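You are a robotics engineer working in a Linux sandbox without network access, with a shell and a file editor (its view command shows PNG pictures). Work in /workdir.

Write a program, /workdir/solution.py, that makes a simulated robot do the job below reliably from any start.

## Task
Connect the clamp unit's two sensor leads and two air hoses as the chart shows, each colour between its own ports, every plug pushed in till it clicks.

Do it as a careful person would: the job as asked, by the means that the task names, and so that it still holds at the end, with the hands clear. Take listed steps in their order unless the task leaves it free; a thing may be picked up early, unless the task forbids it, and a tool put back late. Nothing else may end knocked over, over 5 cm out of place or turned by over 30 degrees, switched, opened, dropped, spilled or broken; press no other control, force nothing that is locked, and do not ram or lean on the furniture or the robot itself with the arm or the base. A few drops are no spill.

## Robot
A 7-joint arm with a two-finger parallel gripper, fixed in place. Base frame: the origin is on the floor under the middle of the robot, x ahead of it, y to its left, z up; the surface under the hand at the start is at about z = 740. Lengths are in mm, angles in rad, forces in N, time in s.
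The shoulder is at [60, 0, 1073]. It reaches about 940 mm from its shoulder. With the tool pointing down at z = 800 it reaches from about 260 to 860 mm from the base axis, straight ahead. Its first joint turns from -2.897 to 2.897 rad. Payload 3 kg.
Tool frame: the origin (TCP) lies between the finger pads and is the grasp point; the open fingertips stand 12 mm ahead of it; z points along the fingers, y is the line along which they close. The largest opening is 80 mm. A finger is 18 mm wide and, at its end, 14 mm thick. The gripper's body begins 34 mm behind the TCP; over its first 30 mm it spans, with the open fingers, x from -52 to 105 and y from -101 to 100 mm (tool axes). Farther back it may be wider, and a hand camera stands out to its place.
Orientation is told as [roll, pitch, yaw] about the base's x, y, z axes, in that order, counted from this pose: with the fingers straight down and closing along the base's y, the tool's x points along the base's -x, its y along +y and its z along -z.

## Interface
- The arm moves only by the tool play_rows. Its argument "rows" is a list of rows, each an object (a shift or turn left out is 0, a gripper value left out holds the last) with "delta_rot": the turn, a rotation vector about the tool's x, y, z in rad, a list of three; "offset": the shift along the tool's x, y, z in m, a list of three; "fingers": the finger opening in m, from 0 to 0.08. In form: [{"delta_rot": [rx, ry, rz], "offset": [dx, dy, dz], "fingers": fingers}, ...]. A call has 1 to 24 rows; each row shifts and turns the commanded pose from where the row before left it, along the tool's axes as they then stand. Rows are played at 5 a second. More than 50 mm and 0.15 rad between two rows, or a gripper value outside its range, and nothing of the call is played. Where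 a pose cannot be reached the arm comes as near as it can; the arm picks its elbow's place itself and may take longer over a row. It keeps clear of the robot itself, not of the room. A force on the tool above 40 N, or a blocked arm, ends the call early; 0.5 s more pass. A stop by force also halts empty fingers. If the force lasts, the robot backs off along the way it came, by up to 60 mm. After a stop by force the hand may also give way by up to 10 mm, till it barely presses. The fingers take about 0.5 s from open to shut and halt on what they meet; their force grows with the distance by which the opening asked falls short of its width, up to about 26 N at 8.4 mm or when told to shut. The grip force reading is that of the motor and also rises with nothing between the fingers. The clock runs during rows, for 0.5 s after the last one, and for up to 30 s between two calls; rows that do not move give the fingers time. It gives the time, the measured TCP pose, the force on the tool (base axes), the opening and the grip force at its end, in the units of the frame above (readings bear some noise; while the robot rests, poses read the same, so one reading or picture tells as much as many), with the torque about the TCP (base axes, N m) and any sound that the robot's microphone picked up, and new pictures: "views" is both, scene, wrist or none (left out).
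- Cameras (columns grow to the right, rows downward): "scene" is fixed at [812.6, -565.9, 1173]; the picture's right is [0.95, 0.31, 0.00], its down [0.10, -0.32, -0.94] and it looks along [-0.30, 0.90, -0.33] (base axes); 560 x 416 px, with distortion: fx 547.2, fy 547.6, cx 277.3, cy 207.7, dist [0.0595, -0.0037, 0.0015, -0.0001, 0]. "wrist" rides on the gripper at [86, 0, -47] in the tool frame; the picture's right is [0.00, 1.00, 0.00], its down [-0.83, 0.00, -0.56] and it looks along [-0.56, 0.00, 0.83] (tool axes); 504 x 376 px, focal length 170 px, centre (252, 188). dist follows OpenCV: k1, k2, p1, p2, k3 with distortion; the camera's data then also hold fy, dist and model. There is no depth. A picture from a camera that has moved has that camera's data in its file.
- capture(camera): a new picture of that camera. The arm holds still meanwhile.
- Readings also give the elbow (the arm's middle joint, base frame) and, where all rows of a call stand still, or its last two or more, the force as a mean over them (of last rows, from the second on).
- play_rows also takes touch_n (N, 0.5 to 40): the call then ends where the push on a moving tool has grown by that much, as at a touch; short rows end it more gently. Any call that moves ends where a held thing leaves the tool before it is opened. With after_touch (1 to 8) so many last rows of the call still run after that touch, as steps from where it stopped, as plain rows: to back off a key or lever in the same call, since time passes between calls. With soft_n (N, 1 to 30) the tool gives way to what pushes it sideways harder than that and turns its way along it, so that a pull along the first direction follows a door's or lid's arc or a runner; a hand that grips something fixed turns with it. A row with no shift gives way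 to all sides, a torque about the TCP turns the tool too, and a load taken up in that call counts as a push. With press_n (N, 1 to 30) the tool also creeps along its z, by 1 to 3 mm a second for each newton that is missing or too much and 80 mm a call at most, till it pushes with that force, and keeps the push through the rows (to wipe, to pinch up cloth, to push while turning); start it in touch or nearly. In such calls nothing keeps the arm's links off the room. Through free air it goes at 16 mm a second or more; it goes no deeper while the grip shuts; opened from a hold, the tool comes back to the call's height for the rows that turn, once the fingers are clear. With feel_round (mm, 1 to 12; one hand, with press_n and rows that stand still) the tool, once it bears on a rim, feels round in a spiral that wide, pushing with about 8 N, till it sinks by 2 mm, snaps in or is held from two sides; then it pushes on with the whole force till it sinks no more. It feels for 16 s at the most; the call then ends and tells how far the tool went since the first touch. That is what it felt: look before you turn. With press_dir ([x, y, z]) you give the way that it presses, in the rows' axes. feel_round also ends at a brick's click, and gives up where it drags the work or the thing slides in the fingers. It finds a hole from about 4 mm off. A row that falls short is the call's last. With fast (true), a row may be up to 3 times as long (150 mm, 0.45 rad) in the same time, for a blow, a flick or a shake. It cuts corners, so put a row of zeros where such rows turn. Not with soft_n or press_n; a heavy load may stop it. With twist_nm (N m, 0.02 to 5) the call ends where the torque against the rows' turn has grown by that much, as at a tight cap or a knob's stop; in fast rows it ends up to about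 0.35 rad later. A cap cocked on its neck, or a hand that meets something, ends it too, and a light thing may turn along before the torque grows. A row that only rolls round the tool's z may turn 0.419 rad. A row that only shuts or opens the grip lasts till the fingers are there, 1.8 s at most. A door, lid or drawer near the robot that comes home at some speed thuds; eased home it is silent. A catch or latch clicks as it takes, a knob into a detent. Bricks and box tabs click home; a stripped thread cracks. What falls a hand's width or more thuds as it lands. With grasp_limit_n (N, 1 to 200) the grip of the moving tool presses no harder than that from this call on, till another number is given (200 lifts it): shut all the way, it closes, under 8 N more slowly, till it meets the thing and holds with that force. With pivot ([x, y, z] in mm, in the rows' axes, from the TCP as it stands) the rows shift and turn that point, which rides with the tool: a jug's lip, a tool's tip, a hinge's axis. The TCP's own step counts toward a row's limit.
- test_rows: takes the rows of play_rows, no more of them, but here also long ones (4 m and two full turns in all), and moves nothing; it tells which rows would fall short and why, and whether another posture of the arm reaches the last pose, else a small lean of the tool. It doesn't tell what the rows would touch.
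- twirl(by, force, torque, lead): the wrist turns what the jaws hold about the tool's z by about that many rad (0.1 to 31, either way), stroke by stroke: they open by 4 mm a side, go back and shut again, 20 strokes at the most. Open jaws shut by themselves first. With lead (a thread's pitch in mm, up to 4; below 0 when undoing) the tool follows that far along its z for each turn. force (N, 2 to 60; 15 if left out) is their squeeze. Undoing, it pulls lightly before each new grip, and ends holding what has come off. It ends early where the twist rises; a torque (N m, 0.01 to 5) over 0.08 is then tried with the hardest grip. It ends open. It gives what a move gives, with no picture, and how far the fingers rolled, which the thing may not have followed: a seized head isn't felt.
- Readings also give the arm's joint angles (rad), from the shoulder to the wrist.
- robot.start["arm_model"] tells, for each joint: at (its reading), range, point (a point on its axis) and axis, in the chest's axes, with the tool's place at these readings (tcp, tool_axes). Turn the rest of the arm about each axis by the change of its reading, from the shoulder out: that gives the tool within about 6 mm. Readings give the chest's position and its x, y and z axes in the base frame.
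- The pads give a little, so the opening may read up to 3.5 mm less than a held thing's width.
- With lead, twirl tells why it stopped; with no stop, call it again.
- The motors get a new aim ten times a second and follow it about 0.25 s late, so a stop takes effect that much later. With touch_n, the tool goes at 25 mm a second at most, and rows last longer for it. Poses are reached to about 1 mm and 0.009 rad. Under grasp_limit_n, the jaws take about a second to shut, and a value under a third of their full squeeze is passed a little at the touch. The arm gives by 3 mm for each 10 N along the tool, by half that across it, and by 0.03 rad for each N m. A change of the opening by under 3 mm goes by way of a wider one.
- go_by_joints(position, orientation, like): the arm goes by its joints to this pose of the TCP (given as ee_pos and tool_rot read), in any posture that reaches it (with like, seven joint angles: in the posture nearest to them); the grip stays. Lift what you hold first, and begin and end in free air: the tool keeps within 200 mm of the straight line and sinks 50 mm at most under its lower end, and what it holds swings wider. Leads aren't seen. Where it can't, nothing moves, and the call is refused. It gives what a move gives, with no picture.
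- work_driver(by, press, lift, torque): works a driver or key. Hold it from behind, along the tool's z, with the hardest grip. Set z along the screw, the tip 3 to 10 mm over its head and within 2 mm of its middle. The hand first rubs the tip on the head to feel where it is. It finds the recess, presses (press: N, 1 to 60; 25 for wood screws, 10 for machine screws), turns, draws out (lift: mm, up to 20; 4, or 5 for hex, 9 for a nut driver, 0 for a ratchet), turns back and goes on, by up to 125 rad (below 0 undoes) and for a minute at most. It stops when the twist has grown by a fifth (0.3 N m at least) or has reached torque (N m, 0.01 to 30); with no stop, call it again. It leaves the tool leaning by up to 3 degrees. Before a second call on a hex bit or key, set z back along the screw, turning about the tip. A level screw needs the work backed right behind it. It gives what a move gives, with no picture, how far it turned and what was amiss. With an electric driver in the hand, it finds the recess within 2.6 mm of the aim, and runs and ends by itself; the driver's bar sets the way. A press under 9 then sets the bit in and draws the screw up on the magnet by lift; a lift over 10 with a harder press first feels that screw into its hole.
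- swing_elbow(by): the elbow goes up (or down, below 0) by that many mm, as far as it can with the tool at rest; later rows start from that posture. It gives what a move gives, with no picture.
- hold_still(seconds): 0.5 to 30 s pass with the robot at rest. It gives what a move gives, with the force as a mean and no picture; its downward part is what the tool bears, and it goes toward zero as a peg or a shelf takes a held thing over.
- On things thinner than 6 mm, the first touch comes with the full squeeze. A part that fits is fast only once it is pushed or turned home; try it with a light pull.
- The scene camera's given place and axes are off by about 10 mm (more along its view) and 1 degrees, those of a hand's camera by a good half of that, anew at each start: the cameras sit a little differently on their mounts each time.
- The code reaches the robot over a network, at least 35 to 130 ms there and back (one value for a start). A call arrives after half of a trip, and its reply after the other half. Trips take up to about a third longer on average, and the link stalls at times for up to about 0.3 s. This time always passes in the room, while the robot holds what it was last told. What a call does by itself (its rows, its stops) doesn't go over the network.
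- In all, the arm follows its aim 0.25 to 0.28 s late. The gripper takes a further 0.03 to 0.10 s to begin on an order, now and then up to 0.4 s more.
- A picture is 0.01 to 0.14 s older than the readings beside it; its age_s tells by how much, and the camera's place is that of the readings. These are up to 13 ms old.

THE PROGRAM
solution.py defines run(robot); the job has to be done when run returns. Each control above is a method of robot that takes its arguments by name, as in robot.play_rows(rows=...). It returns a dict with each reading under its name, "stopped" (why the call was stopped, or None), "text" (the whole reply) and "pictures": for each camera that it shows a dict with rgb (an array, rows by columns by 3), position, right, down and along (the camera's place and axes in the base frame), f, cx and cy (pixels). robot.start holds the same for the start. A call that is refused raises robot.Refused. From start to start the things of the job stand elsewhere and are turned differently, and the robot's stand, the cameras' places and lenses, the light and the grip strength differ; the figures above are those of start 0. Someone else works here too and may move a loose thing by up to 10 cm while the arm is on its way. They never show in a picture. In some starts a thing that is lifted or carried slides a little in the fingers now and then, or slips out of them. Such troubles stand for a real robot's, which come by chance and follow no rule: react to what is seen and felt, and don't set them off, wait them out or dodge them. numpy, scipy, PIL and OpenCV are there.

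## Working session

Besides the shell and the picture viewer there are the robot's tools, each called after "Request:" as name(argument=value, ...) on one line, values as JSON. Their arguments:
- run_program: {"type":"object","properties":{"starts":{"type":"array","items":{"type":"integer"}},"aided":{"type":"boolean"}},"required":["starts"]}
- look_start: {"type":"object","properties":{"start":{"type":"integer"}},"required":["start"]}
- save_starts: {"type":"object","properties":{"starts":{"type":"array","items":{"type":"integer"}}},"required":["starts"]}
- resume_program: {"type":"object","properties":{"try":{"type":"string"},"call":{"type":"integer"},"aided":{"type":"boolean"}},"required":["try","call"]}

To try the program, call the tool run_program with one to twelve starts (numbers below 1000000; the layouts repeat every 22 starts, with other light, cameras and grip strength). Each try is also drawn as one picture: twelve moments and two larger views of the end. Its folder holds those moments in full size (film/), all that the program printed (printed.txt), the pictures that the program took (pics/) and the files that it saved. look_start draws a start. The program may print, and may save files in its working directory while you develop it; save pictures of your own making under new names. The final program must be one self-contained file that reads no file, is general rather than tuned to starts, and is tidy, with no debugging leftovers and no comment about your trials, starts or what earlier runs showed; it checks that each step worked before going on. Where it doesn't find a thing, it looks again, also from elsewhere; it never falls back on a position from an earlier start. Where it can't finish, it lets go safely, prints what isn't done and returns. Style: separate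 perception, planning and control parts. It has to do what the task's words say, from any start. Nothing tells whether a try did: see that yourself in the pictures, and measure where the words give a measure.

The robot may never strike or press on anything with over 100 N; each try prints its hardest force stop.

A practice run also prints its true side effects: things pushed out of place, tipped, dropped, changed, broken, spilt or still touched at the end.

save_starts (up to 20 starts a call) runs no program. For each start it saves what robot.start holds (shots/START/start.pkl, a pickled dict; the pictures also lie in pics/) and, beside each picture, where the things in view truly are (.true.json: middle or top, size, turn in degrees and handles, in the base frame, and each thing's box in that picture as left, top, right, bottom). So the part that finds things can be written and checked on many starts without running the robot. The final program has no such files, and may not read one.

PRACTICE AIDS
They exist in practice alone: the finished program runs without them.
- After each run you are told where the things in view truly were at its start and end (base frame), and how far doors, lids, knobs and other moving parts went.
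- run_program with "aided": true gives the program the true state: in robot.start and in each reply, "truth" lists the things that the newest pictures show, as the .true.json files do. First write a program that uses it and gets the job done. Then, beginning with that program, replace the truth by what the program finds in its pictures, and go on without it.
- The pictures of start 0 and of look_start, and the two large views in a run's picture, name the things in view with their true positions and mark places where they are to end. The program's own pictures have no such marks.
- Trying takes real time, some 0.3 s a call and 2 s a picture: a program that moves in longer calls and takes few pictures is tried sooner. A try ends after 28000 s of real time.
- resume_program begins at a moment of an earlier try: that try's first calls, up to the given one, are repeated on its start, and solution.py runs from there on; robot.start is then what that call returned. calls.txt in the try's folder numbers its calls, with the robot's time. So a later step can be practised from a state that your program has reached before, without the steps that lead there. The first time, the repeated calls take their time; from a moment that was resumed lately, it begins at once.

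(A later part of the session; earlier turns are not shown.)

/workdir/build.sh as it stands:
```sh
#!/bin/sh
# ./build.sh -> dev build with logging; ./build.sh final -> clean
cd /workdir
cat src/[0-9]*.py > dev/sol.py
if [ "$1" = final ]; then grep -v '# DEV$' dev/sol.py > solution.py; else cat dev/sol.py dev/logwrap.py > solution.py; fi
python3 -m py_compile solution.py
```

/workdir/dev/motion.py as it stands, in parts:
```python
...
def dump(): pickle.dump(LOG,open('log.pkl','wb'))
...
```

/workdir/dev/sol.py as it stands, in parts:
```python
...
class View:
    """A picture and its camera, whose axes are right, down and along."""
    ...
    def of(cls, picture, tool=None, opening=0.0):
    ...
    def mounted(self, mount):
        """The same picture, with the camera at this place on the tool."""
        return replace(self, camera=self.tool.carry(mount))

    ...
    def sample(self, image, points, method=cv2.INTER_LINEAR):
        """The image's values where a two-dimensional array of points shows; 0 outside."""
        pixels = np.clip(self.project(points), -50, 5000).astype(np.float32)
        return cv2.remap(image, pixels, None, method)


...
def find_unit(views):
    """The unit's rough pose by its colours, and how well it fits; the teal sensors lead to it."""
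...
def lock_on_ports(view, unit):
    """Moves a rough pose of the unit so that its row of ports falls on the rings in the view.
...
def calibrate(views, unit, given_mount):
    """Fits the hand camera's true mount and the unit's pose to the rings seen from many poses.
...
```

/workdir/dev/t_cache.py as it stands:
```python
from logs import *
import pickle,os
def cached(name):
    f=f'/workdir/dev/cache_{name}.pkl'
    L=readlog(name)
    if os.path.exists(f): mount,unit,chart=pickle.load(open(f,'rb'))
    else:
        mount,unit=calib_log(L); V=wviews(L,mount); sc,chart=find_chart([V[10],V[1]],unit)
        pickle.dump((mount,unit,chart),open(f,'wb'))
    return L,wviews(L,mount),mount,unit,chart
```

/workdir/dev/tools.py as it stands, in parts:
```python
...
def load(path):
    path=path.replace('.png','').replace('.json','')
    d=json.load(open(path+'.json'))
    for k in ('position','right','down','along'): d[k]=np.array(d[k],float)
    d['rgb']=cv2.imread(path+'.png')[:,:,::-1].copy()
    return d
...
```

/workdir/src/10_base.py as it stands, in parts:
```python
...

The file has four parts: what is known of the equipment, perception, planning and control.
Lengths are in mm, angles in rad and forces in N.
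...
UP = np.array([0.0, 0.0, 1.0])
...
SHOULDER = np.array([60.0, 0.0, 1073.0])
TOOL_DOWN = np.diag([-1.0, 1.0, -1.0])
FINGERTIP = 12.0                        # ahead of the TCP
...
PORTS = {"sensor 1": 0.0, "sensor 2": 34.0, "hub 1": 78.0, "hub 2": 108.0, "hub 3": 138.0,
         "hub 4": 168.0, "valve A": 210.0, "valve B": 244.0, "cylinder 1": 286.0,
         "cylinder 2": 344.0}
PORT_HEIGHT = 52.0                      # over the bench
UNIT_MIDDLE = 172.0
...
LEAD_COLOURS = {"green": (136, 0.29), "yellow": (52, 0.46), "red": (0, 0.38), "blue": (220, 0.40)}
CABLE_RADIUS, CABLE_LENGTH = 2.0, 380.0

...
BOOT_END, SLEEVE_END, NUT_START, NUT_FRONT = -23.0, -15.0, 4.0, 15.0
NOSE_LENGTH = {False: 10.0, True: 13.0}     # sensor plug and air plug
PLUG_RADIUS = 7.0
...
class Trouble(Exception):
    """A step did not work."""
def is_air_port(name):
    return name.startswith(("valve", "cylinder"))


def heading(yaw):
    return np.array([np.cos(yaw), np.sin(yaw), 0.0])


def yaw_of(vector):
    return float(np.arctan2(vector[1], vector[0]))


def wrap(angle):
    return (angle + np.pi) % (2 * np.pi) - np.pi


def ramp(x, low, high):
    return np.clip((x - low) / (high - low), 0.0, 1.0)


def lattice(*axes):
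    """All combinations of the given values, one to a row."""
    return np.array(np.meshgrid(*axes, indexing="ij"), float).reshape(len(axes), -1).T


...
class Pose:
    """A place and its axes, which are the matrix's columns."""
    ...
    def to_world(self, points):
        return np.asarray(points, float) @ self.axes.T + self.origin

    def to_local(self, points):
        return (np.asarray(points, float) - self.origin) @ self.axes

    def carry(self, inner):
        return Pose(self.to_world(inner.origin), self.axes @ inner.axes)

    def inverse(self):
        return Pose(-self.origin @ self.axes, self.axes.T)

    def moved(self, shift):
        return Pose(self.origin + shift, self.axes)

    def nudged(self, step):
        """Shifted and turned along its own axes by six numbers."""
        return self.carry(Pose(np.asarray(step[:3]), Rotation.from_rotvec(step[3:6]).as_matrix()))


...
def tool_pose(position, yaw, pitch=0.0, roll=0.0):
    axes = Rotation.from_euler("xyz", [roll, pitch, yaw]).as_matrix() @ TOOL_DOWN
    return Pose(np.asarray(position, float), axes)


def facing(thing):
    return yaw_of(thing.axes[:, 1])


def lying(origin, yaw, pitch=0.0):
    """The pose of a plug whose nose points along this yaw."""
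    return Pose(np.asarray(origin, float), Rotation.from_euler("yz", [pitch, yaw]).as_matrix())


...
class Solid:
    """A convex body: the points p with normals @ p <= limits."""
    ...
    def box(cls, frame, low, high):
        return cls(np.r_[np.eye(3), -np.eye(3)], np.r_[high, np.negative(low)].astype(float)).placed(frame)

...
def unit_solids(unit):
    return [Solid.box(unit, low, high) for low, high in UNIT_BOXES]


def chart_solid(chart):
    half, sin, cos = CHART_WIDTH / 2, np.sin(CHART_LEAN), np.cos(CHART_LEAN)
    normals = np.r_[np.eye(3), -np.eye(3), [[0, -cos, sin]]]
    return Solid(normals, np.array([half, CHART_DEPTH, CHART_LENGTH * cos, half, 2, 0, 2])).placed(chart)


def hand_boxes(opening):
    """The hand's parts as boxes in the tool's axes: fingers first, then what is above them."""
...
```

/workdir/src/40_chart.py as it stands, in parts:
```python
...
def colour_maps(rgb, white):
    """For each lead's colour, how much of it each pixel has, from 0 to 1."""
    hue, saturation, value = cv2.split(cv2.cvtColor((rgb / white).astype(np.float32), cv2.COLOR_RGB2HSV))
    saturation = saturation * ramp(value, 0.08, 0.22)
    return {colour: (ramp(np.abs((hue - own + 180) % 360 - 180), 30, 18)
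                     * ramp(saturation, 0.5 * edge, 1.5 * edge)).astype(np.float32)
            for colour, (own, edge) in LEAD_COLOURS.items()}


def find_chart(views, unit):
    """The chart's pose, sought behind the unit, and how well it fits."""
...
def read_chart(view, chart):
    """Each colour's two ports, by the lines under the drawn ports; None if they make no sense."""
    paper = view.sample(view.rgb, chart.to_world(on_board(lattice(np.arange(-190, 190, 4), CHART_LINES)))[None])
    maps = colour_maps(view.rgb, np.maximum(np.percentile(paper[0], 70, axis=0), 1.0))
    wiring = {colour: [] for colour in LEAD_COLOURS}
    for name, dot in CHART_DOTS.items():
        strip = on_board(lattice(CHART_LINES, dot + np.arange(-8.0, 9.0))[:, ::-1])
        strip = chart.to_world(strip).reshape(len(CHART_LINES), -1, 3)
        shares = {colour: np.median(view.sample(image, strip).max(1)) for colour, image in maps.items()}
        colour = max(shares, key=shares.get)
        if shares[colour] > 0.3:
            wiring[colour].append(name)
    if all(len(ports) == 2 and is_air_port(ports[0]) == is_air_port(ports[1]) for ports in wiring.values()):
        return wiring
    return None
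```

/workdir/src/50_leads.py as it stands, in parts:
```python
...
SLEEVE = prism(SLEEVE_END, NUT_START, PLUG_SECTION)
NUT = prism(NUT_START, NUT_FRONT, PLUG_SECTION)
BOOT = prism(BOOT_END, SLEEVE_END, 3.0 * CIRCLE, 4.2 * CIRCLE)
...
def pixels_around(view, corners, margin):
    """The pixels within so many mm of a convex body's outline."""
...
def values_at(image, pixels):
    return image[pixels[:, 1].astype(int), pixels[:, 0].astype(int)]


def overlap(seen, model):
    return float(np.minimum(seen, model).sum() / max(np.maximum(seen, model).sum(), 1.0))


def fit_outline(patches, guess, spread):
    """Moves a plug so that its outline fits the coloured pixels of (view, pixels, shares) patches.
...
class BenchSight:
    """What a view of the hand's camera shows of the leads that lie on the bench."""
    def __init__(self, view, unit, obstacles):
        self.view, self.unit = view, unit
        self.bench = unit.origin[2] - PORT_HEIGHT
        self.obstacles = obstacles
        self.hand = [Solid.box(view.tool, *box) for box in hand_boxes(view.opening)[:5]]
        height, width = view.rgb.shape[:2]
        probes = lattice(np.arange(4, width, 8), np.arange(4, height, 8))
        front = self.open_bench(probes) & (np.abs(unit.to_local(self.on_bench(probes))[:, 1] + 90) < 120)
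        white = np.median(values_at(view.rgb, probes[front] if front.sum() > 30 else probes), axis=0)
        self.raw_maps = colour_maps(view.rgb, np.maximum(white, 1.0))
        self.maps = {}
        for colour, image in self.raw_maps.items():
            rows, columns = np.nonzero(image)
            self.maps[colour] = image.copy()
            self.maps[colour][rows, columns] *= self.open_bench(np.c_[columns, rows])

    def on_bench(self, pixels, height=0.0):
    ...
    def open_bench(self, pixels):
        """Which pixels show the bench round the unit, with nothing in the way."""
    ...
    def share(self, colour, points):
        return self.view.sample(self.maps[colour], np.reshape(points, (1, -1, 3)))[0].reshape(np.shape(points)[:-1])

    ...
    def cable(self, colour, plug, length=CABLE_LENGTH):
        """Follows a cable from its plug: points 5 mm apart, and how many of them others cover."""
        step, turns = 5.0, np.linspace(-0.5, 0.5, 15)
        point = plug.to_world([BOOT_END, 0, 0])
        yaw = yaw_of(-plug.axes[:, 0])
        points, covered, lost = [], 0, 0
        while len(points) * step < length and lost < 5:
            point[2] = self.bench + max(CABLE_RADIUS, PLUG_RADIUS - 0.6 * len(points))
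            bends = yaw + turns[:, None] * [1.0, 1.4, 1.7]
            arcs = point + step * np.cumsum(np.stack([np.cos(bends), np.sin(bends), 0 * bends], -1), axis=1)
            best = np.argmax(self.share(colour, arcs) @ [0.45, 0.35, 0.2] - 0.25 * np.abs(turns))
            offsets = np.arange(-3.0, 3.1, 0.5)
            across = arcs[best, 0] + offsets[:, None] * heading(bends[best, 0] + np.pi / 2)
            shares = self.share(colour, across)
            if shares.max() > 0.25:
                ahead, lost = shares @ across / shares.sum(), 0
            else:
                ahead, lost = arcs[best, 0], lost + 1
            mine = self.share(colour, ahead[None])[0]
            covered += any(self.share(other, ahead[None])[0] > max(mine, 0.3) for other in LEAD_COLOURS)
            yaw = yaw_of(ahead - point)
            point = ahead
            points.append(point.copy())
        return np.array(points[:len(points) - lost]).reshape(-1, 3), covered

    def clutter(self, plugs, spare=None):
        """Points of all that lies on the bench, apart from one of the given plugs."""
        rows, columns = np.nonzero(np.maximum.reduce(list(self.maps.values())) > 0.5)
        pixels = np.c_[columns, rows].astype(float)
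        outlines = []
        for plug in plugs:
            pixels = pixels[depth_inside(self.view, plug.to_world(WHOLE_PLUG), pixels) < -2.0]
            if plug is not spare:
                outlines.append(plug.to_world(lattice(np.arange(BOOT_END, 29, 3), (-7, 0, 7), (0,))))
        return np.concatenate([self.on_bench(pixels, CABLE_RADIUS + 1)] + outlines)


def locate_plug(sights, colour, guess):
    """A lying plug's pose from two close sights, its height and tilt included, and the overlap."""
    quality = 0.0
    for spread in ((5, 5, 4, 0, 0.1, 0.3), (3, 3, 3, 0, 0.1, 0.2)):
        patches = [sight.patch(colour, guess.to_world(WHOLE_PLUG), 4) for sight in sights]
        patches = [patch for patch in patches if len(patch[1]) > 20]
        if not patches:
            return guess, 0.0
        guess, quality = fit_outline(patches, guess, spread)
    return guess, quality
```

```bash
cd /workdir/dev && cat > layouts.py <<'E'
from logs import *
import json
def layout(s):
    T=[]
    for f in sorted(glob.glob(f'/workdir/shots/{s}/pics/*.true.json')):
        d=json.load(open(f)); d=d if isinstance(d,list) else d.get('things',d)
        for t in d:
            if not any(t['name']==u['name'] and t['centre']==u['centre'] for u in T): T.append(t)
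    return T
if __name__=='__main__':
  for s in range(20):
    st=pickle.load(open(f'/workdir/shots/{s}/start.pkl','rb'))
    views=[View.of(st['pictures']['scene']),View.of(st['pictures']['wrist'])]
    sc,unit=find_unit(views)
    print(s,'unit',round(sc,2),unit.origin[:2].round(),round(np.degrees(facing(unit))),end=' | ')
    for t in layout(s):
        if 'plug' in t['name']:
            c=np.array(t['centre']); l=unit.to_local(c)
            print(f"{t['name'][0]}({l[0]:.0f},{l[1]:.0f},{np.degrees(wrap(np.radians(t['yaw']+90)-facing(unit))):.0f}° r{np.linalg.norm((c-SHOULDER)[:2]):.0f}{'' if c[2]==747 else ' z%d'%c[2]})",end=' ')
    print()
E
python3 layouts.py; ls ../shots/0 ../shots/0/pics
```

```text
0 unit 0.62 [447. 423.] 47 | y(-201,-43,-8° r567) y(-153,-50,-8° r545) g(-68,-65,11° r513) g(-19,-57,11° r517) b(339,-30,-37° r639) b(378,-60,-37° r637) r(461,58,1° r781) r(511,59,1° r812) 
1 unit 0.97 [367. 464.] 46 | y(-275,59,-15° r713) y(-226,45,-15° r676) g(-93,-46,-22° r537) g(-46,-65,-22° r504) b(433,-88,30° r567) b(475,-63,27° r612) r(549,-18,-21° r694) r(596,-36,-19° r711) 
2 unit 0.59 [409. 447.] 45 | y(-215,-50,10° r586) y(-177,-48,10° r569) g(-102,-28,-20° r561) g(-58,-48,-23° r530) b(346,-101,-31° r540) b(389,-127,-31° r543) r(566,-85,6° r692) r(617,-81,6° r732) 
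3 unit 0.3 [390. 598.] 45 | y(-223,-7,-19° r768) y(-160,-30,-21° r716) g(-151,59,-28° r791) g(-109,33,-30° r751) b(455,39,-14° r748) b(503,26,-14° r755) r(578,-77,13° r702) r(627,-67,13° r738) 
4 unit 0.39 [397. 403.] 49 | y(-262,16,-16° r606) y(-214,2,-16° r573) g(-62,-33,18° r497) g(-15,-18,18° r508) b(394,10,-3° r659) b(444,7,-3° r687) r(516,104,-9° r808) r(566,95,-9° r834) 
5 unit 0.64 [395. 566.] 47 | y(-193,110,32° r824) y(-151,137,32° r833) g(-114,24,-10° r714) g(-65,15,-10° r690) b(402,-27,-22° r667) b(449,-46,-22° r669) r(515,48,1° r783) r(565,49,1° r809) 
6 unit 0.51 [478. 430.] 45 | y(-165,-83,8° r544) y(-115,-78,7° r536) g(-173,51,-3° r675) g(-123,48,-3° r660) b(322,-108,1° r585) b(372,-107,1° r614) r(502,70,-33° r834) r(543,42,-33° r838) 
7 unit 0.97 [356. 545.] 45 | y(-250,-96,-19° r655) y(-203,-113,-19° r612) g(-99,-50,11° r611) g(-50,-40,11° r599) b(337,-75,11° r546) b(386,-66,11° r572) r(523,4,-20° r695) r(568,-14,-20° r704) 
8 unit 0.84 [493. 470.] 44 | y(-182,84,27° r754) y(-138,106,27° r764) g(-86,-38,-32° r612) g(-45,-65,-32° r579) b(376,-83,-15° r653) b(425,-97,-15° r668) r(426,124,-17° r858) r(475,109,-17° r868) 
9 unit 0.59 [503. 602.] 45 | y(-220,-76,5° r743) y(-169,-70,5° r727) g(-141,22,36° r803) g(-101,52,36° r820) b(415,73,-37° r865) b(455,43,-37° r852) r(533,-74,8° r784) r(582,-67,8° r817) 
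10 unit 0.89 [397. 577.] 44 | y(-211,-23,-6° r734) y(-167,-9,1° r723) g(-169,48,-15° r775) g(-122,29,-10° r737) b(440,-100,29° r603) b(484,-76,29° r645) r(504,111,-10° r822) r(553,103,-10° r835) 
11 unit 0.57 [379. 443.] 45 | y(-197,-66,1° r552) y(-147,-65,1° r529) g(17,-82,-3° r462) g(67,-84,-3° r455) b(468,-21,-29° r641) b(511,-45,-29° r649) r(594,26,-4° r757) r(645,22,-4° r789) 
12 unit 0.57 [388. 536.] 46 | y(-206,104,32° r795) y(-164,131,32° r802) g(-52,-106,-1° r541) g(-1,-107,-1° r525) b(417,-77,-11° r607) b(467,-87,-11° r624) r(557,-103,13° r663) r(605,-92,13° r703) 
13 unit 0.5 [390. 493.] 45 | y(-158,178,-24° r808) y(-112,158,-24° r774) g(-88,92,-9° r704) g(-39,85,-9° r684) b(488,173,-27° r839) b(532,150,-27° r840) r(560,26,8° r750) r(609,33,8° r785) 
14 unit 0.37 [462. 545.] 45 | y(-219,-22,28° r724) y(-176,2,28° r728) b(393,-88,18° r649) b(441,-72,18° r685) r(572,-60,-12° r767) r(621,-70,-12° r791) 
15 unit 0.44 [442. 499.] 47 | y(-147,-62,-7° r601) y(-94,-71,-3° r576) g(-95,11,-8° r656) g(-46,9,-6° r644) b(362,-87,-26° r616) b(406,-110,-27° r620) r(523,-61,8° r729) r(572,-53,8° r767) 
16 unit 0.39 [381. 568.] 45 | y(-217,30,-21° r767) y(-170,12,-21° r728) g(-57,-67,21° r607) g(-10,-49,21° r609) b(466,118,4° r799) b(515,124,2° r823) r(567,141,-37° r861) r(610,112,-36° r856) 
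17 unit 0.87 [392. 434.] 45 | y(-251,81,28° r702) y(-207,105,28° r705) g(-137,106,-38° r681) g(-96,77,-37° r642) b(403,-65,-14° r581) b(452,-77,-14° r601) r(550,76,37° r783) r(590,107,37° r831) 
18 unit 0.53 [432. 555.] 46 | y(-211,63,-24° r792) y(-165,43,-24° r755) g(-103,-58,1° r639) g(-54,-58,1° r624) b(463,92,17° r825) b(511,106,17° r859) r(567,10,-29° r805) r(611,-14,-29° r810) 
19 unit 0.63 [335. 613.] 45 | y(-83,-49,2° r663) y(-34,-47,2° r642) g(10,-56,6° r616) g(59,-50,6° r604) b(329,-13,-38° r619) b(370,-42,-37° r598) r(586,-38,9° r680) r(635,-30,9° r713) 
../shots/0:
pics
start.pkl

../shots/0/pics:
000_scene.json
000_scene.png
000_scene.true.json
000_wrist.json
000_wrist.png
000_wrist.true.json
```

```bash
cd /workdir && python3 - <<'E'
p='src/40_chart.py'; s=open(p).read()
s=s.replace('''    """For each lead's colour, how much of it each pixel has, from 0 to 1."""''','''    """For each lead's colour, how strongly each pixel has it; 1 is as at a plug's outline."""''')
s=s.replace('''    return {colour: (ramp(np.abs((hue - own + 180) % 360 - 180), 30, 18)
                     * ramp(saturation, 0.5 * edge, 1.5 * edge)).astype(np.float32)
''','''    return {colour: (ramp(np.abs((hue - own + 180) % 360 - 180), 30, 18) * saturation / edge).astype(np.float32)
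''')
s=s.replace("if shares[colour] > 0.3:","if shares[colour] > 0.7:")
open(p,'w').write(s)

p='src/50_leads.py'; s=open(p).read()
s=s.replace('''        self.raw_maps = colour_maps(view.rgb, np.maximum(white, 1.0))
        self.maps = {}
        for colour, image in self.raw_maps.items():
            rows, columns = np.nonzero(image)
            self.maps[colour] = image.copy()
            self.maps[colour][rows, columns] *= self.open_bench(np.c_[columns, rows])
''','''        self.strength = colour_maps(view.rgb, np.maximum(white, 1.0))
        self.maps, self.faint_maps = {}, {}
        for colour, image in self.strength.items():
            rows, columns = np.nonzero(image > 0.25)
            masked = np.zeros_like(image)
            masked[rows, columns] = image[rows, columns] * self.open_bench(np.c_[columns, rows])
            self.maps[colour], self.faint_maps[colour] = ramp(masked, 0.5, 1.5), ramp(masked, 0.25, 1.25)
''')
s=s.replace('''        return self.view.sample(self.maps[colour], np.reshape(points, (1, -1, 3)))[0].reshape(np.shape(points)[:-1])''',
'''        shares = self.view.sample(self.faint_maps[colour], np.reshape(points, (1, -1, 3)))
        return shares.reshape(np.shape(points)[:-1])''')
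s=s.replace("if shares.max() > 0.25:","if shares.max() > 0.15:")
s=s.replace("np.maximum.reduce(list(self.maps.values())) > 0.5)","np.maximum.reduce(list(self.faint_maps.values())) > 0.45)")
s=s[:s.index("def locate_plug")]+'''def held_plug(sight, colour, guess):
    """The pose of the plug between the fingers, which may have slid or tipped, and the overlap."""
    view, quality = sight.view, 0.0
    fingers = [Solid.box(view.tool, *box) for box in hand_boxes(2 * PLUG_RADIUS)[:4]]
    for spread in ((4, 0, 3, 0, 0.2, 0), (2, 0, 2, 0, 0.1, 0)):
        pixels = pixels_around(view, guess.to_world(np.r_[SLEEVE, NUT, BOOT]), 4)
        seen = ramp(values_at(sight.strength[colour], pixels), 0.5, 1.5)
        guess, quality = fit_outline([(view, pixels, seen)], guess, spread)
    return guess, quality


'''
open(p,'w').write(s)
p='src/10_base.py'; s=open(p).read()
s=s.replace("CABLE_RADIUS, CABLE_LENGTH = 2.0, 380.0","CABLE_RADIUS, CABLE_LENGTH = 2.0, 345.0")
open(p,'w').write(s)
E
cat > src/60_plan.py <<'E'
# ======================================================================================
# Planning
# ======================================================================================

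REACH = (300.0, 775.0)                  # from the shoulder's axis, with the tool pointing down
WRIST_MIDDLE, WRIST_RANGE = 0.785, 2.7  # the tool's yaw less its bearing from the shoulder
OPENING = 24.0                          # of the fingers, to go round a plug or a cable
GRIP = Pose(np.array([-4.0, 0.0, 7.0]), TOOL_DOWN)      # the tool in the axes of a held plug
HOVER = 30.0                            # over a grip, for a close look
MARGIN = 6.0                            # between the hand and the equipment


def box_points(low, high, step):
    """Points on a box's faces."""
    points = lattice(*[np.linspace(a, b, int(np.ceil((b - a) / step)) + 1) for a, b in zip(low, high)])
    return points[(np.isclose(points, low) | np.isclose(points, high)).any(1)]


HAND_POINTS = np.concatenate([box_points(low, high, 12.0 if high[2] > -60 else 30.0)
                              for low, high in hand_boxes(OPENING)])
PLUG_POINTS = box_points((BOOT_END, -7, -7), (NUT_FRONT + 13, 7, 7), 8.0)


def tool_yaw(tool):
    return yaw_of(-tool.axes[:, 0])


def wrist_turn(tool):
    """How far the wrist's last joint is from the middle of its range."""
    return wrap(tool_yaw(tool) - yaw_of(tool.origin - SHOULDER) - WRIST_MIDDLE)


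def reachable(tool, spare=0.0):
    radius = np.linalg.norm((tool.origin - SHOULDER)[:2])
    return REACH[0] + spare < radius < REACH[1] - spare and abs(wrist_turn(tool)) < WRIST_RANGE


def at_height(tool, height):
    return tool.moved(UP * (height - tool.origin[2]))


def glide(start, goal, step=25.0):
    """Poses on the straight way to the goal, turning the way round that the wrist allows."""
    turn = (wrist_turn(goal) - wrist_turn(start)
            + wrap(yaw_of(goal.origin - SHOULDER) - yaw_of(start.origin - SHOULDER)))
    count = int(np.ceil(max(np.linalg.norm(goal.origin - start.origin) / step, abs(turn) / 0.13, 1)))
    return [tool_pose(start.origin + share * (goal.origin - start.origin), tool_yaw(start) + share * turn)
            for share in np.arange(1, count) / count] + [goal]


@dataclass
class Site:
    """The equipment on the bench, and the colour that each port holds so far."""
    unit: Pose
    chart: Pose
    connected: dict = field(default_factory=dict)

    @property
    def bench(self):
        return self.unit.origin[2] - PORT_HEIGHT

    def before(self, place, yaw=0.0):
        return tool_pose(self.unit.to_world(place), facing(self.unit) + yaw)

    def seated(self, port, out=0.0):
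        """The pose of a plug in a port, or so far out of it."""
        return lying(self.unit.to_world([PORTS[port], -NUT_FRONT - out, 0]), facing(self.unit))

    def solids(self):
        plugs = [Solid.box(self.seated(port), (BOOT_END - 8, -7, -7), (NUT_FRONT, 7, 7)) for port in self.connected]
        return unit_solids(self.unit) + [chart_solid(self.chart)] + plugs

    def clearance(self, tools, held=None):
        """The least distance of the hand, and of a plug in it, from the equipment."""
        points = HAND_POINTS if held is None else np.r_[HAND_POINTS, held.to_world(PLUG_POINTS)]
        points = np.concatenate([tool.to_world(points) for tool in tools])
        return min(solid.distance(points).min() for solid in self.solids())

    def route(self, start, goal, height, held=None):
        """A clear way that rises to at least this height, crosses the bench and ends over the goal."""
        ahead = [self.unit.to_local(tool.origin) for tool in (start, goal)]
        for rise in (0, 25, 60, 120):
            first, last = (at_height(tool, max(height + rise, tool.origin[2])) for tool in (start, goal))
            for depth in (-50, -90, -130):
                corners = [tool.moved(self.unit.axes[:, 1] * min(depth - place[1], 0))
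                           for tool, place in zip((first, last), ahead)]
                way = glide(first, corners[0]) + glide(*corners) + glide(corners[1], last)
                needed = min(MARGIN, self.clearance([first], held), self.clearance([last], held)) - 0.5
                if needed > 0 and self.clearance(way, held) >= needed:
                    return [first] + way
        raise Trouble("there is no clear way for the hand")


@dataclass
class End:
    """A lead's loose end: its plug, the cable behind it, and what else lies about."""
    colour: str
    plug: Pose
    cable: np.ndarray
    clutter: np.ndarray


@dataclass
class Grasp:
    """Take a plug and put it into a port."""
    end: End
    port: str
    tool: Pose
    cost: float


@dataclass
class Drag:
    """Pinch a cable and draw its plug to where it can be taken."""
    end: End
    tool: Pose
    goal: Pose
    cost: float


def crowding(tool, clutter, inner=0.0):
    """How many points lie under the open fingers, or between them farther out than the inner span."""
    x, y, _ = np.abs(tool.to_local(clutter)).T
    return int(((x < 11) & (y < OPENING / 2 + 16) & (y >= inner)).sum())


def best_grip(site, plug, clutter, spare=0.0):
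    """The cost and the tool's pose of the best grip on a plug; no pose if there is none."""
    best = (np.inf, None)
    for turn in (0.0, 0.15, -0.15, 0.3, -0.3):
        tool = tool_pose(plug.to_world(GRIP.origin), yaw_of(plug.axes[:, 0]) + turn)
        cost = 40 * abs(turn) + 15 * np.sqrt(crowding(tool, clutter))
        if cost < best[0] and reachable(tool, spare) and site.clearance([tool]) > MARGIN + spare / 2:
            best = (cost, tool)
    return best


def best_pinch(site, end, avoid):
    """The cost and the tool's pose of the best pinch on a cable, and how far that is from its plug."""
    options = []
    for i in range(3, min(len(end.cable) - 2, 36)):
        yaw = yaw_of(end.cable[i - 2] - end.cable[i + 2])
        place = np.r_[end.cable[i, :2], site.bench + FINGERTIP + 0.5]
        own = np.linalg.norm(end.clutter[:, None, :2] - end.cable[max(i - 6, 0):i + 7, :2], axis=2).min(1) < 6
        tried = sum(np.linalg.norm(place - other) < 20 for other in avoid)
        for turn in (0.0, 0.3, -0.3, np.pi):
            tool = tool_pose(place, yaw + turn)
            cost = 1.0 * i + 10 * min(abs(turn), 1) + 15 * np.sqrt(crowding(tool, end.clutter[~own])) + 25 * tried
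            options.append((cost, 5.0 * i, tool))
    for cost, length, tool in sorted(options, key=lambda option: option[0]):
        if reachable(tool) and site.clearance([tool]) > MARGIN:
            return cost, tool, length
    return np.inf, None, 0.0


def trail(plug, pinch, shift):
    """Where a plug comes to lie as the cable that it trails on is drawn along a straight line."""
    place, places = plug.origin[:2], []
    leash = np.linalg.norm(pinch[:2] - place)
    for share in np.linspace(0, 1, 16)[1:]:
        away = place - (pinch + share * shift)[:2]
        if np.linalg.norm(away) > leash:
            place = (pinch + share * shift)[:2] + away * leash / np.linalg.norm(away)
        places.append(np.r_[place, plug.origin[2]])
    return lying(places[-1], yaw_of(away)), np.array(places)


def plan_drag(site, end, port, anchor, avoid):
    """A drag that brings a plug before the unit. The anchor is the lead's connected plug, if any."""
    cost, tool, length = best_pinch(site, end, avoid)
    if tool is None:
        return None
    others = end.clutter[np.linalg.norm(end.clutter[:, None, :2] - end.cable[:, :2], axis=2).min(1) > 6]
    options = []
    for distance, turn in lattice((40, 70, 100, 130, 170, 210, 260, 320), np.linspace(-1.6, 1.6, 13)):
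        shift = -distance * heading(facing(site.unit) + turn)
        plug, places = trail(end.plug, tool.origin, shift)
        x, y, _ = site.unit.to_local(plug.origin)
        taut = anchor is not None and np.linalg.norm(tool.origin + shift - anchor.origin) > CABLE_LENGTH - length - 20
        if -150 < y < -40 and not taut and site.unit.to_local(tool.origin + shift)[1] > -260:
            askew = abs(wrap(yaw_of(plug.axes[:, 0]) - facing(site.unit)))
            near = (np.linalg.norm(others[:, :2] - plug.origin[:2], axis=1) < 40).sum()
            price = 0.05 * distance + 0.03 * abs(x - PORTS[port]) + 10 * askew + 3 * np.sqrt(near)
            options.append((price, shift, plug, places))
    for price, shift, plug, places in sorted(options, key=lambda option: option[0]):
        goal = tool_pose(tool.origin + shift, tool_yaw(tool) + wrap(yaw_of(plug.axes[:, 0]) - yaw_of(end.plug.origin - tool.origin)))
        gaps = np.min([solid.distance(places) for solid in site.solids()], axis=0)
        if (reachable(goal) and gaps.min() > min(gaps[0], 12) - 1 and best_grip(site, plug, others[:0], 24)[1] is not None
                and site.clearance(glide(tool, goal)) > MARGIN - 2):
            return Drag(end, tool, goal, 40 + cost + price)
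    return None


def assign_ports(site, ends, ports):
    """Pairs ends with ports so that the lead doesn't cross itself; the end that leads comes first."""
    def across(end):
        return site.unit.to_local(end.plug.origin)[0]

    ends, ports = sorted(ends, key=across), sorted(ports, key=PORTS.get)
    if np.mean([across(end) for end in ends]) < np.mean([PORTS[port] for port in ports]):
        ends, ports = ends[::-1], ports[::-1]
    return list(zip(ends, ports))


def plan_step(site, wiring, ends, failures, avoid):
    """The cheapest next step with one lead; None if there is none."""
    ports = wiring[ends[0].colour]
    anchor = next((site.seated(port) for port in ports if port in site.connected), None)
    steps = []
    for rank, (end, port) in enumerate(assign_ports(site, ends, [port for port in ports if port not in site.connected])):
        cost, tool = best_grip(site, end.plug, end.clutter)
        step = Grasp(end, port, tool, cost + 30 * failures) if tool is not None else None
        if step is None or step.cost > 40:
            drag = plan_drag(site, end, port, anchor, avoid)
            step = min(filter(None, (step, drag)), key=lambda option: option.cost, default=None)
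        if step is not None:
            steps.append(replace(step, cost=step.cost + 100 * rank))
            if step.cost < 100:
                break
    return min(steps, key=lambda option: option.cost, default=None)


E
cat > src/70_arm.py <<'E'
# ======================================================================================
# Control
# ======================================================================================

class Arm:
    """Moves the tool between poses in the base frame and keeps the newest readings.

    Each move starts from the measured pose, so a short move also takes out what the arm is off by.
    """
    ROW_LIMIT = 24

    def __init__(self, robot):
        self.robot = robot
        self.reply = robot.start
        self.given_mount = self.pose.inverse().carry(View.of(robot.start["pictures"]["wrist"]).camera)
        self.mount = self.given_mount
        self.clicked = False

    @property
    def pose(self):
        roll, pitch, yaw = self.reply["tool_rot"]
        return tool_pose(self.reply["ee_pos"], yaw, pitch, roll)

    @property
    def opening(self):
        return float(self.reply["grip_width"])

    def wrist_view(self):
        return View.of(self.reply["pictures"]["wrist"], self.pose, self.opening).mounted(self.mount)

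    @staticmethod
    def rows_between(start, goal, step):
        spin = Rotation.from_matrix(start.axes.T @ goal.axes).as_rotvec()
        shift = goal.origin - start.origin
        count = int(np.ceil(max(np.linalg.norm(shift) / step, np.linalg.norm(spin) / 0.14, 1)))
        rows = []
        for i in range(count):
            axes = start.axes @ Rotation.from_rotvec(spin * i / count).as_matrix()
            rows.append({"offset": (shift @ axes / count / 1000).tolist(), "delta_rot": (spin / count).tolist()})
        return rows

    def play(self, rows, views="none", **options):
        """Plays the rows; tells whether they ran to their end."""
        for first in range(0, len(rows), self.ROW_LIMIT):
            last = first + self.ROW_LIMIT >= len(rows)
            self.reply = self.robot.play_rows(rows=rows[first:first + self.ROW_LIMIT],
                                              views=views if last else "none", **options)
            self.clicked |= any(word in str(self.reply.get("heard")) for word in ("snap", "click"))
            if self.reply["stopped"]:
                return False
        return True

    def try_move(self, *poses, step=40.0, fingers=None, rest=0, **options):
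        rows = []
        for start, goal in zip((self.pose,) + poses, poses):
            rows += self.rows_between(start, goal, step)
        rows += [{} for _ in range(rest)]
        if fingers is not None:
            rows[0]["fingers"] = fingers / 1000
        return self.play(rows, **options)

    def move(self, *poses, **options):
        if not self.try_move(*poses, **options):
            raise Trouble("the arm was stopped: " + str(self.reply["stopped"]))

    def look(self, *poses, **options):
        self.move(*poses, rest=2, views="wrist", **options)
        return self.wrist_view()

    def set_fingers(self, opening):
        self.play([{"fingers": opening / 1000}, {}, {}, {}])
        return self.opening


E
cat > src/90_job.py <<'E'
CALIBRATION_POSES = (                   # place in the unit's axes; yaw, pitch and roll in degrees
    ((70, -75, 45), -40, -10, 0), ((100, -70, 70), 0, -10, 25), ((110, -75, 30), 0, -10, 0),
    ((172, -30, 95), 0, 15, 0), ((240, -75, 30), 0, -10, 0), ((245, -70, 70), 0, -10, -25),
    ((275, -75, 45), 40, -10, 0))
LOOKOUTS = ((-130, -90, 170), (480, -90, 170), (172, -110, 170), (-60, -150, 130), (400, -150, 130),
            (-200, -10, 200), (520, -30, 200))
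TRAVEL_HEIGHT, CARRY_HEIGHT = 45.0, 32.0        # of the TCP over the ports


def before_unit(unit, place, yaw=0.0, pitch=0.0, roll=0.0):
    return tool_pose(unit.to_world(place), facing(unit) + np.radians(yaw), *np.radians([pitch, roll]))


def survey_pose(bearing):
    return tool_pose(SHOULDER + 440 * heading(bearing), bearing, -0.1)


class Job:
    def __init__(self, robot):
        self.arm = Arm(robot)
        self.scene = View.of(robot.start["pictures"]["scene"])
        self.site = self.wiring = None
        self.held = None                # the pose of a held plug in the tool's axes
        self.failures = dict.fromkeys(LEAD_COLOURS, 0)
        self.pinches = []

    # ---------------------------------------------------------------------- finding the way

    def find_equipment(self):
        arm = self.arm
        views = [self.scene, arm.wrist_view()]
        score, unit = find_unit(views)
        bearing = yaw_of(unit.to_world([UNIT_MIDDLE, 0, 0]) - SHOULDER)
        views[1] = arm.look(survey_pose(bearing))
        score, unit = find_unit(views)
        front = arm.look(before_unit(unit, (UNIT_MIDDLE, -90, 100), pitch=-20))
        score, unit = lock_on_ports(front, unit)
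        close = [front] + [arm.look(before_unit(unit, *pose)) for pose in CALIBRATION_POSES]
        arm.mount, unit, misfit, count = calibrate(close, unit, arm.given_mount)
        view = arm.look(before_unit(unit, (UNIT_MIDDLE, -20, 170), pitch=-45))
        score, chart = find_chart([view, views[1].mounted(arm.mount)], unit)
        self.site, self.wiring = Site(unit, chart), read_chart(view, chart)
        arm.move(self.site.before((UNIT_MIDDLE, -90, 170)), fingers=OPENING)
        note("equipment", misfit=misfit, count=count, chart=score, unit=unit.origin)  # DEV
        keep("site", (arm.mount, unit, chart))  # DEV

    def sight(self, *poses, **options):
        return BenchSight(self.arm.look(*poses, **options), self.site.unit, self.site.solids())

    def way_to(self, goal):
        height = self.site.unit.origin[2] + (TRAVEL_HEIGHT if self.held is None else CARRY_HEIGHT)
        return self.site.route(self.arm.pose, goal, height, self.held)

    def free_ports(self, colour):
        return [port for port in self.wiring[colour] if port not in self.site.connected]

    def find_ends(self, colours):
        """The loose ends of these leads, and how much of each lead lies under others."""
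        ports = [PORTS[port] for colour in colours for port in self.wiring[colour]]
        side = min(ports) if np.mean(ports) < UNIT_MIDDLE else max(ports)
        found = {colour: ([], 0) for colour in colours}
        for place in sorted(LOOKOUTS[:3], key=lambda place: abs(place[0] - side)) + list(LOOKOUTS[3:]):
            sight = self.sight(*self.way_to(self.site.before(place)))
            plugs = {colour: sight.plugs(colour) for colour in LEAD_COLOURS if self.free_ports(colour)}
            for colour in colours:
                ends, covered = [], 0
                for plug in plugs[colour][:len(self.free_ports(colour))]:
                    cable, under = sight.cable(colour, plug)
                    ends.append(End(colour, plug, cable, sight.clutter(sum(plugs.values(), []), plug)))
                    covered += under
                if len(ends) > len(found[colour][0]):
                    found[colour] = (ends, covered)
            if any(len(found[colour][0]) == len(self.free_ports(colour)) for colour in colours):
                break
        return found

    def next_step(self):
        waiting = [colour for colour in self.wiring if self.free_ports(colour)]
        first = min(waiting, key=lambda colour: (self.failures[colour] // 4, len(self.free_ports(colour)),
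                                                 PORTS[self.wiring[colour][0]]))
        colours = [colour for colour in waiting
                   if is_air_port(self.wiring[colour][0]) == is_air_port(self.wiring[first][0])
                   and len(self.free_ports(colour)) == len(self.free_ports(first))]
        self.colour = first
        steps = []
        for colour, (ends, covered) in self.find_ends(colours).items():
            step = plan_step(self.site, self.wiring, ends, self.failures[colour], self.pinches) if ends else None
            note("ends", colour=colour, at=[place_of(self.site, end.plug) for end in ends], covered=covered, step=type(step).__name__, cost=step and step.cost)  # DEV
            if step is not None:
                away = abs(self.site.unit.to_local(step.end.plug.origin)[0] - UNIT_MIDDLE)
                steps.append((0.3 * step.cost + 15 * min(covered, 4) + 0.2 * away, step))
        if not steps:
            raise Trouble("no plug of the %s lead can be found and reached" % first)
        step = min(steps, key=lambda option: option[0])[1]
        self.colour = step.end.colour
        return step

    def look_closely(self, step):
        """Goes over a step's grip and finds its lead's end again from there."""
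        hover = step.tool.moved(UP * HOVER)
        self.arm.move(*self.way_to(hover))
        sight = self.sight(hover, touch_n=8)
        plugs = {colour: sight.plugs(colour) for colour in LEAD_COLOURS if self.free_ports(colour)}
        plug = min(plugs[step.end.colour], default=None,
                   key=lambda plug: np.linalg.norm(plug.origin - step.end.plug.origin))
        return sight, plug, sight.clutter(sum(plugs.values(), []), plug)

    # ------------------------------------------------------------------------ handling leads

    def descend(self, goal):
        """Lowers the tool to the goal, or till it meets something; tells how far short it is."""
        self.arm.move(at_height(goal, self.arm.pose.origin[2] - 5), touch_n=6)
        for height in (min(8.0, self.arm.pose.origin[2] - goal.origin[2]), 0.0):
            if not self.arm.try_move(goal.moved(UP * height), step=5, rest=1, touch_n=5):
                break
        return self.arm.pose.origin[2] - goal.origin[2]

    def rise(self):
        self.arm.move(self.arm.pose.moved(UP * HOVER), step=15)

    def drag(self, step):
        arm = self.arm
        self.pinches.append(step.tool.origin)
        sight, plug, _ = self.look_closely(step)
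        offsets = np.arange(-10.0, 10.1, 0.5)
        across = step.tool.to_world(lattice((-4, 0, 4), offsets, (FINGERTIP - CABLE_RADIUS,))).reshape(3, -1, 3)
        shares = sight.share(step.end.colour, across).mean(0)
        if shares.max() < 0.4 or shares.sum() > 20:
            raise Trouble("the cable is not where it was")
        tool = step.tool.nudged([0, shares @ offsets / shares.sum(), 0, 0, 0, 0])
        short = self.descend(tool)
        width = arm.set_fingers(0)
        note("pinch", short=short, width=width, at=place_of(self.site, tool), to=place_of(self.site, step.goal))  # DEV
        if not 0.4 < width < 5.5:
            raise Trouble("the cable was missed")
        way = [pose.moved(UP * 6) for pose in [tool] + glide(tool, step.goal, 15)]
        arm.move(*way, step.goal.moved(UP * 2), touch_n=8, rest=2, views="wrist")
        arm.set_fingers(OPENING)
        self.rise()

    def take(self, step):
        arm = self.arm
        for _ in range(2):
            _, plug, clutter = self.look_closely(step)
            if plug is None or np.linalg.norm(plug.origin - step.end.plug.origin) > 25:
                raise Trouble("the plug is not where it was")
            cost, tool = best_grip(self.site, plug, clutter)
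            note("close", off=step.end.plug.to_local(plug.origin), turn=wrap(yaw_of(plug.axes[:, 0]) - yaw_of(step.end.plug.axes[:, 0])), cost=cost)  # DEV
            keep("close", plug)  # DEV
            if tool is None:
                raise Trouble("the plug cannot be taken where it lies")
            if np.linalg.norm(tool.origin - step.tool.origin) < 8 and tool.axes[:, 0] @ step.tool.axes[:, 0] > 0.95:
                break
            step = replace(step, tool=tool, end=replace(step.end, plug=plug))
        short = self.descend(tool)
        if short > 4.5:
            raise Trouble("the fingers came down on something")
        width = arm.set_fingers(0)
        note("grip", short=short, width=width)  # DEV
        if not 11.5 < width < 15.2:
            raise Trouble("the plug is not between the fingers alone")
        x, _, z = arm.pose.to_local(plug.origin)
        self.held = Pose(np.array([x, 0, z]), TOOL_DOWN)
        self.check_hold(step.end.colour, arm.pose)  # DEV

    def check_hold(self, colour, *poses, **options):
        sight = self.sight(*poses, **options)
        if self.arm.opening < 11:
            raise Trouble("the plug slipped out")
        plug, quality = held_plug(sight, colour, self.arm.pose.carry(self.held))
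        seen = self.arm.pose.inverse().carry(plug)
        note("hold", quality=quality, held=self.held.origin, seen=seen.origin, tip=float(np.degrees(np.arcsin(seen.axes[2, 0]))), width=self.arm.opening)  # DEV
        keep("hold", (colour, self.held))  # DEV

    def tool_for(self, port, out):
        return self.site.seated(port, out).carry(self.held.inverse())

    def insert(self, colour, port):
        arm = self.arm
        nose = NOSE_LENGTH[is_air_port(port)]
        way = self.way_to(self.tool_for(port, nose + 18))
        arm.move(*way, touch_n=10)
        self.check_hold(colour, self.tool_for(port, nose + 18), touch_n=8)
        arm.clicked = False
        arm.move(self.tool_for(port, nose + 4), step=5, rest=1, touch_n=6)
        arm.try_move(self.tool_for(port, -5), step=2, touch_n=16)
        note("push", out=self.out_of(port), clicked=arm.clicked, miss=self.site.seated(port).to_local(arm.pose.to_world(self.held.origin)))  # DEV
        if not arm.clicked:
            way_in = arm.pose.axes.T @ self.site.unit.axes[:, 1]
            arm.play([{}] * 4, press_n=15, feel_round=6, press_dir=way_in.tolist())
            note("feel", out=self.out_of(port), clicked=arm.clicked, miss=self.site.seated(port).to_local(arm.pose.to_world(self.held.origin)))  # DEV
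        before = self.out_of(port)
        free = arm.try_move(arm.pose.moved(-6 * self.site.unit.axes[:, 1]), step=1, touch_n=6)
        note("pull", free=free, moved=self.out_of(port) - before)  # DEV
        if free or not arm.clicked:
            arm.try_move(self.tool_for(port, nose + 18), step=3, touch_n=10)
            raise Trouble("the plug did not click into " + port)
        self.site.connected[port], self.held = colour, None
        arm.set_fingers(20)
        self.rise()
        arm.set_fingers(OPENING)

    def out_of(self, port):
        """How far the held plug is from its seat in a port."""
        return -self.site.seated(port).to_local(self.arm.pose.to_world(self.held.origin))[0]

    def let_go(self):
        """Lays down what the hand holds and takes the hand up."""
        arm = self.arm
        if self.held is not None and arm.opening > 11:
            x, y, _ = self.site.unit.to_local(arm.pose.origin)
            spot = self.site.before((x, min(y, -110), 0))
            spot = at_height(spot, self.site.bench + FINGERTIP + 3)
            arm.try_move(*self.way_to(spot), touch_n=10)
            arm.try_move(at_height(arm.pose, spot.origin[2]), step=5, touch_n=4)
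        self.held = None
        arm.set_fingers(OPENING)
        arm.try_move(arm.pose.moved(UP * HOVER), step=15)

    def run(self):
        self.find_equipment()
        for _ in range(24):
            if not any(self.free_ports(colour) for colour in self.wiring):
                break
            try:
                step = self.next_step()
                if isinstance(step, Drag):
                    self.drag(step)
                else:
                    self.take(step)
                    self.insert(step.end.colour, step.port)
                    self.failures[step.end.colour] = 0
            except Trouble as trouble:
                print("Trying again:", trouble)
                note("trouble", text=str(trouble))  # DEV
                self.failures[self.colour] += 1
                self.let_go()
        self.sight(*self.way_to(self.site.before((UNIT_MIDDLE, -60, 130))))
        print("connected:", len(self.site.connected))


def run(robot):
    Job(robot).run()
E
cat > dev/logwrap.py <<'E'


LOG, NOTES, KEPT = [], [], []
def _short(v):
    if isinstance(v, (float, np.floating)): return "%.2f" % v
    if isinstance(v, np.ndarray): return str(np.round(v, 1).tolist()).replace(" ", "")
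    return str(v)
def note(what, **kw):
    NOTES.append("%d %s %s" % (len(LOG) - 1, what, " ".join("%s=%s" % (k, _short(v)) for k, v in kw.items())))
def _plain(v):
    if isinstance(v, Pose): return ("pose", v.origin, v.axes)
    if isinstance(v, (tuple, list)): return [_plain(x) for x in v]
    return v
def keep(what, v):
    KEPT.append((len(LOG) - 1, what, _plain(v)))
def place_of(site, pose):
    x, y, z = site.unit.to_local(pose.origin)
    sign = -1 if pose.axes[2, 2] < -0.5 else 1
    return "(%.0f,%.0f,%.0fd)" % (x, y, np.degrees(wrap(yaw_of(sign * pose.axes[:, 0]) - facing(site.unit))))
_run = run
def run(robot):
    import pickle, traceback, sys, time
    log = LOG
    del LOG[:], NOTES[:], KEPT[:]
    def pack(r):
        r = dict(r)
        if r.get("pictures"):
            r["pictures"] = {k: dict(p, rgb=cv2.imencode(".png", np.asarray(p["rgb"]))[1]) for k, p in r["pictures"].items()}
        return r
    class Proxy:
        start = robot.start
        Refused = robot.Refused
        def __getattr__(self, name):
            def call(**kw):
                f = sys._getframe(1); stack = []
                while f is not None and len(stack) < 7:
                    stack.append(f.f_code.co_name); f = f.f_back
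                try:
                    r = getattr(robot, name)(**kw)
                except robot.Refused as e:
                    log.append((name, kw, {"refused": str(e)}, stack)); raise
                log.append((name, kw, pack(r), stack))
                return r
            return call
    log.append(("start", {}, pack(robot.start), []))
    t0 = time.time()
    try:
        _run(Proxy())
    finally:
        note("end", real=time.time() - t0, cpu=time.process_time(), sim=log[-1][2].get("time"))
        pickle.dump(log, open("log.pkl", "wb"))
        pickle.dump(KEPT, open("kept.pkl", "wb"))
        open("notes.txt", "w").write("\n".join(NOTES) + "\n")
E
./build.sh && cd dev && cat > t2.py <<'E'
from t_cache import *
import time
W={'yellow':['sensor 1','hub 3'],'green':['sensor 2','hub 1'],'red':['valve B','cylinder 1'],'blue':['valve A','cylinder 2']}
print(len(HAND_POINTS))
for s in (0,3,9,16):
    L,V,mount,unit,chart=cached(f'006_start{s}'); site=Site(unit,chart); print(s,read_chart(V[10],chart)==W)
    for v in (V[11],V[13]):
        S=BenchSight(v,unit,site.solids()); plugs={c:S.plugs(c) for c in W}
        for c in W:
            if not plugs[c]: continue
            t0=time.time()
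            ends=[End(c,p,S.cable(c,p)[0],S.clutter(sum(plugs.values(),[]),p)) for p in plugs[c]]
            st=plan_step(site,W,ends,0,[])
            print('  ',c,[place_of(site,e.plug) for e in ends],[len(e.cable) for e in ends],[S.cable(c,p)[1] for p in plugs[c]],type(st).__name__,st and (place_of(site,st.tool),round(st.cost)),isinstance(st,Drag) and place_of(site,st.goal),round(time.time()-t0,2),end=' ')
            t0=time.time(); w=site.route(site.before((172,-90,170)),st.tool.moved(UP*30),792+45); print(len(w),round(time.time()-t0,2))
E
python3 t2.py
```

```text
1188
0 TrueTraceback (most recent call last):
  File "/workdir/dev/t2.py", line 14, in <module>
    print('  ',c,[place_of(site,e.plug) for e in ends],[len(e.cable) for e in ends],[S.cable(c,p)[1] for p in plugs[c]],type(st).__name__,st and (place_of(site,st.tool),round(st.cost)),isinstance(st,Drag) and place_of(site,st.goal),round(time.time()-t0,2),end=' ')
                  ^^^^^^^^
NameError: name 'place_of' is not defined. Did you mean: 'pose_of'?
```

```bash
cd /workdir/dev && cat >> logs.py <<'E'
def place_of(site, pose):
    x, y, z = site.unit.to_local(pose.origin)
    sign = -1 if pose.axes[2, 2] < -0.5 else 1
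    return "(%.0f,%.0f,%.0fd)" % (x, y, np.degrees(wrap(yaw_of(sign * pose.axes[:, 0]) - facing(site.unit))))
sol.note=lambda *a,**k:None
sol.keep=lambda *a,**k:None
E
python3 t2.py
```

```text
1188
0 True
   yellow ['(-154,-76,-7d)', '(-204,-71,-5d)'] [69, 69] [0, 0] Grasp ('(-155,-80,-7d)', 0) False 0.18 18 0.03
   green ['(-21,-77,11d)', '(-70,-88,13d)'] [69, 69] [0, 0] Grasp ('(-20,-81,11d)', 0) False 0.16 13 0.02
   red ['(455,54,4d)', '(505,58,3d)'] [69, 69] [0, 0] Drag ('(456,-14,16d)', 62) (456,-114,15d) 0.34 17 0.02
   blue ['(334,-38,-32d)', '(375,-66,-34d)'] [69, 69] [0, 0] Drag ('(307,-77,-22d)', 55) (307,-147,3d) 0.33 11 0.01
3 True
   yellow ['(-177,-16,-26d)', '(-242,7,-17d)'] [69, 69] [0, 0] Grasp ('(-179,-20,-26d)', 30) False 0.17 19 0.03
   green ['(-127,48,-28d)', '(-170,73,-28d)'] [25, 69] [1, 3] Grasp ('(-129,44,-28d)', 0) False 0.11 20 0.02
   red ['(560,-61,13d)', '(609,-50,11d)'] [69, 69] [0, 0] Grasp ('(561,-65,13d)', 0) False 0.14 20 0.02
   blue ['(435,54,-13d)', '(483,41,-14d)'] [69, 69] [0, 0] Drag ('(399,-64,-13d)', 73) (434,-189,8d) 0.44 14 0.02
9 True
   yellow ['(-212,-76,6d)', '(-162,-72,4d)'] [69, 69] [0, 0] Grasp ('(-161,-76,4d)', 0) False 0.17 18 0.03
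   green ['(-133,21,35d)', '(-92,51,34d)'] [69, 69] [0, 0] Drag ('(1,-76,16d)', 78) (-33,-201,-11d) 0.3 12 0.02
   red ['(590,-77,6d)', '(541,-84,8d)'] [69, 69] [0, 0] Drag ('(546,-126,5d)', 55) (546,-166,0d) 0.3 19 0.02
   blue ['(463,36,-37d)', '(423,67,-35d)'] [56, 10] [0, 0] Drag ('(404,-60,-11d)', 170) (438,-185,19d) 0.3 14 0.02
16 True
   yellow ['(-173,1,-23d)', '(-220,18,-19d)'] [69, 69] [0, 0] Grasp ('(-175,-3,-23d)', 0) False 0.13 19 0.02
   green ['(-15,-62,20d)', '(-62,-80,21d)'] [69, 69] [0, 0] Grasp ('(-14,-65,11d)', 6) False 0.15 13 0.02
   red ['(605,92,-36d)', '(562,121,-36d)'] [69, 32] [4, 1] Drag ('(495,37,-52d)', 83) (564,-214,-4d) 0.28 20 0.03
   blue ['(513,105,1d)', '(462,99,4d)'] [69, 69] [1, 1] Drag ('(482,-61,8d)', 90) (375,-242,-18d) 0.33 17 0.03
```

Request:
run_program(starts=[0], aided=true)

```text
start 0: the program ran to its end; ended at 434 s after 171 calls; force stops 0; side effects: none; picture: runs/008_start0/film.png
truly, at the start (base frame, mm): yellow sensor lead middle [201.0, 440.0, 743.0]; yellow sensor plug middle [270.0, 527.0, 747.0], turned -51.0 degrees; yellow sensor plug middle [301.0, 489.0, 747.0], turned -51.0 degrees; green sensor lead middle [316.0, 316.0, 743.0]; green sensor plug middle [353.0, 421.0, 747.0], turned -32.0 degrees; green sensor plug middle [395.0, 394.0, 747.0], turned -32.0 degrees; blue air hose middle [573.0, 127.0, 743.0]; blue air plug middle [676.0, 171.0, 747.0], turned -80.0 degrees; blue air plug middle [685.0, 122.0, 747.0], turned -80.0 degrees; red air hose middle [772.0, 54.0, 743.0]; red air plug middle [826.0, 153.0, 747.0], turned -42.0 degrees; red air plug middle [863.0, 120.0, 747.0], turned -42.0 degrees
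truly, at the end (base frame, mm): yellow sensor lead middle [431.0, 303.0, 771.0]; yellow sensor plug middle [454.0, 423.0, 792.0], turned -45.0 degrees; yellow sensor plug middle [552.0, 326.0, 792.0], turned -45.0 degrees; green sensor lead middle [421.0, 310.0, 768.0]; green sensor plug middle [479.0, 399.0, 792.0], turned -43.0 degrees; green sensor plug middle [510.0, 368.0, 792.0], turned -45.0 degrees; blue air hose middle [579.0, 157.0, 768.0]; blue air plug middle [604.0, 276.0, 792.0], turned -45.0 degrees; blue air plug middle [699.0, 181.0, 792.0], turned -45.0 degrees; red air hose middle [568.0, 163.0, 769.0]; red air plug middle [628.0, 252.0, 792.0], turned -45.0 degrees; red air plug middle [658.0, 222.0, 792.0], turned -45.0 degrees; wiring chart middle [795.0, 427.0, 873.0], turned -53.0 degrees
connected: 8
```

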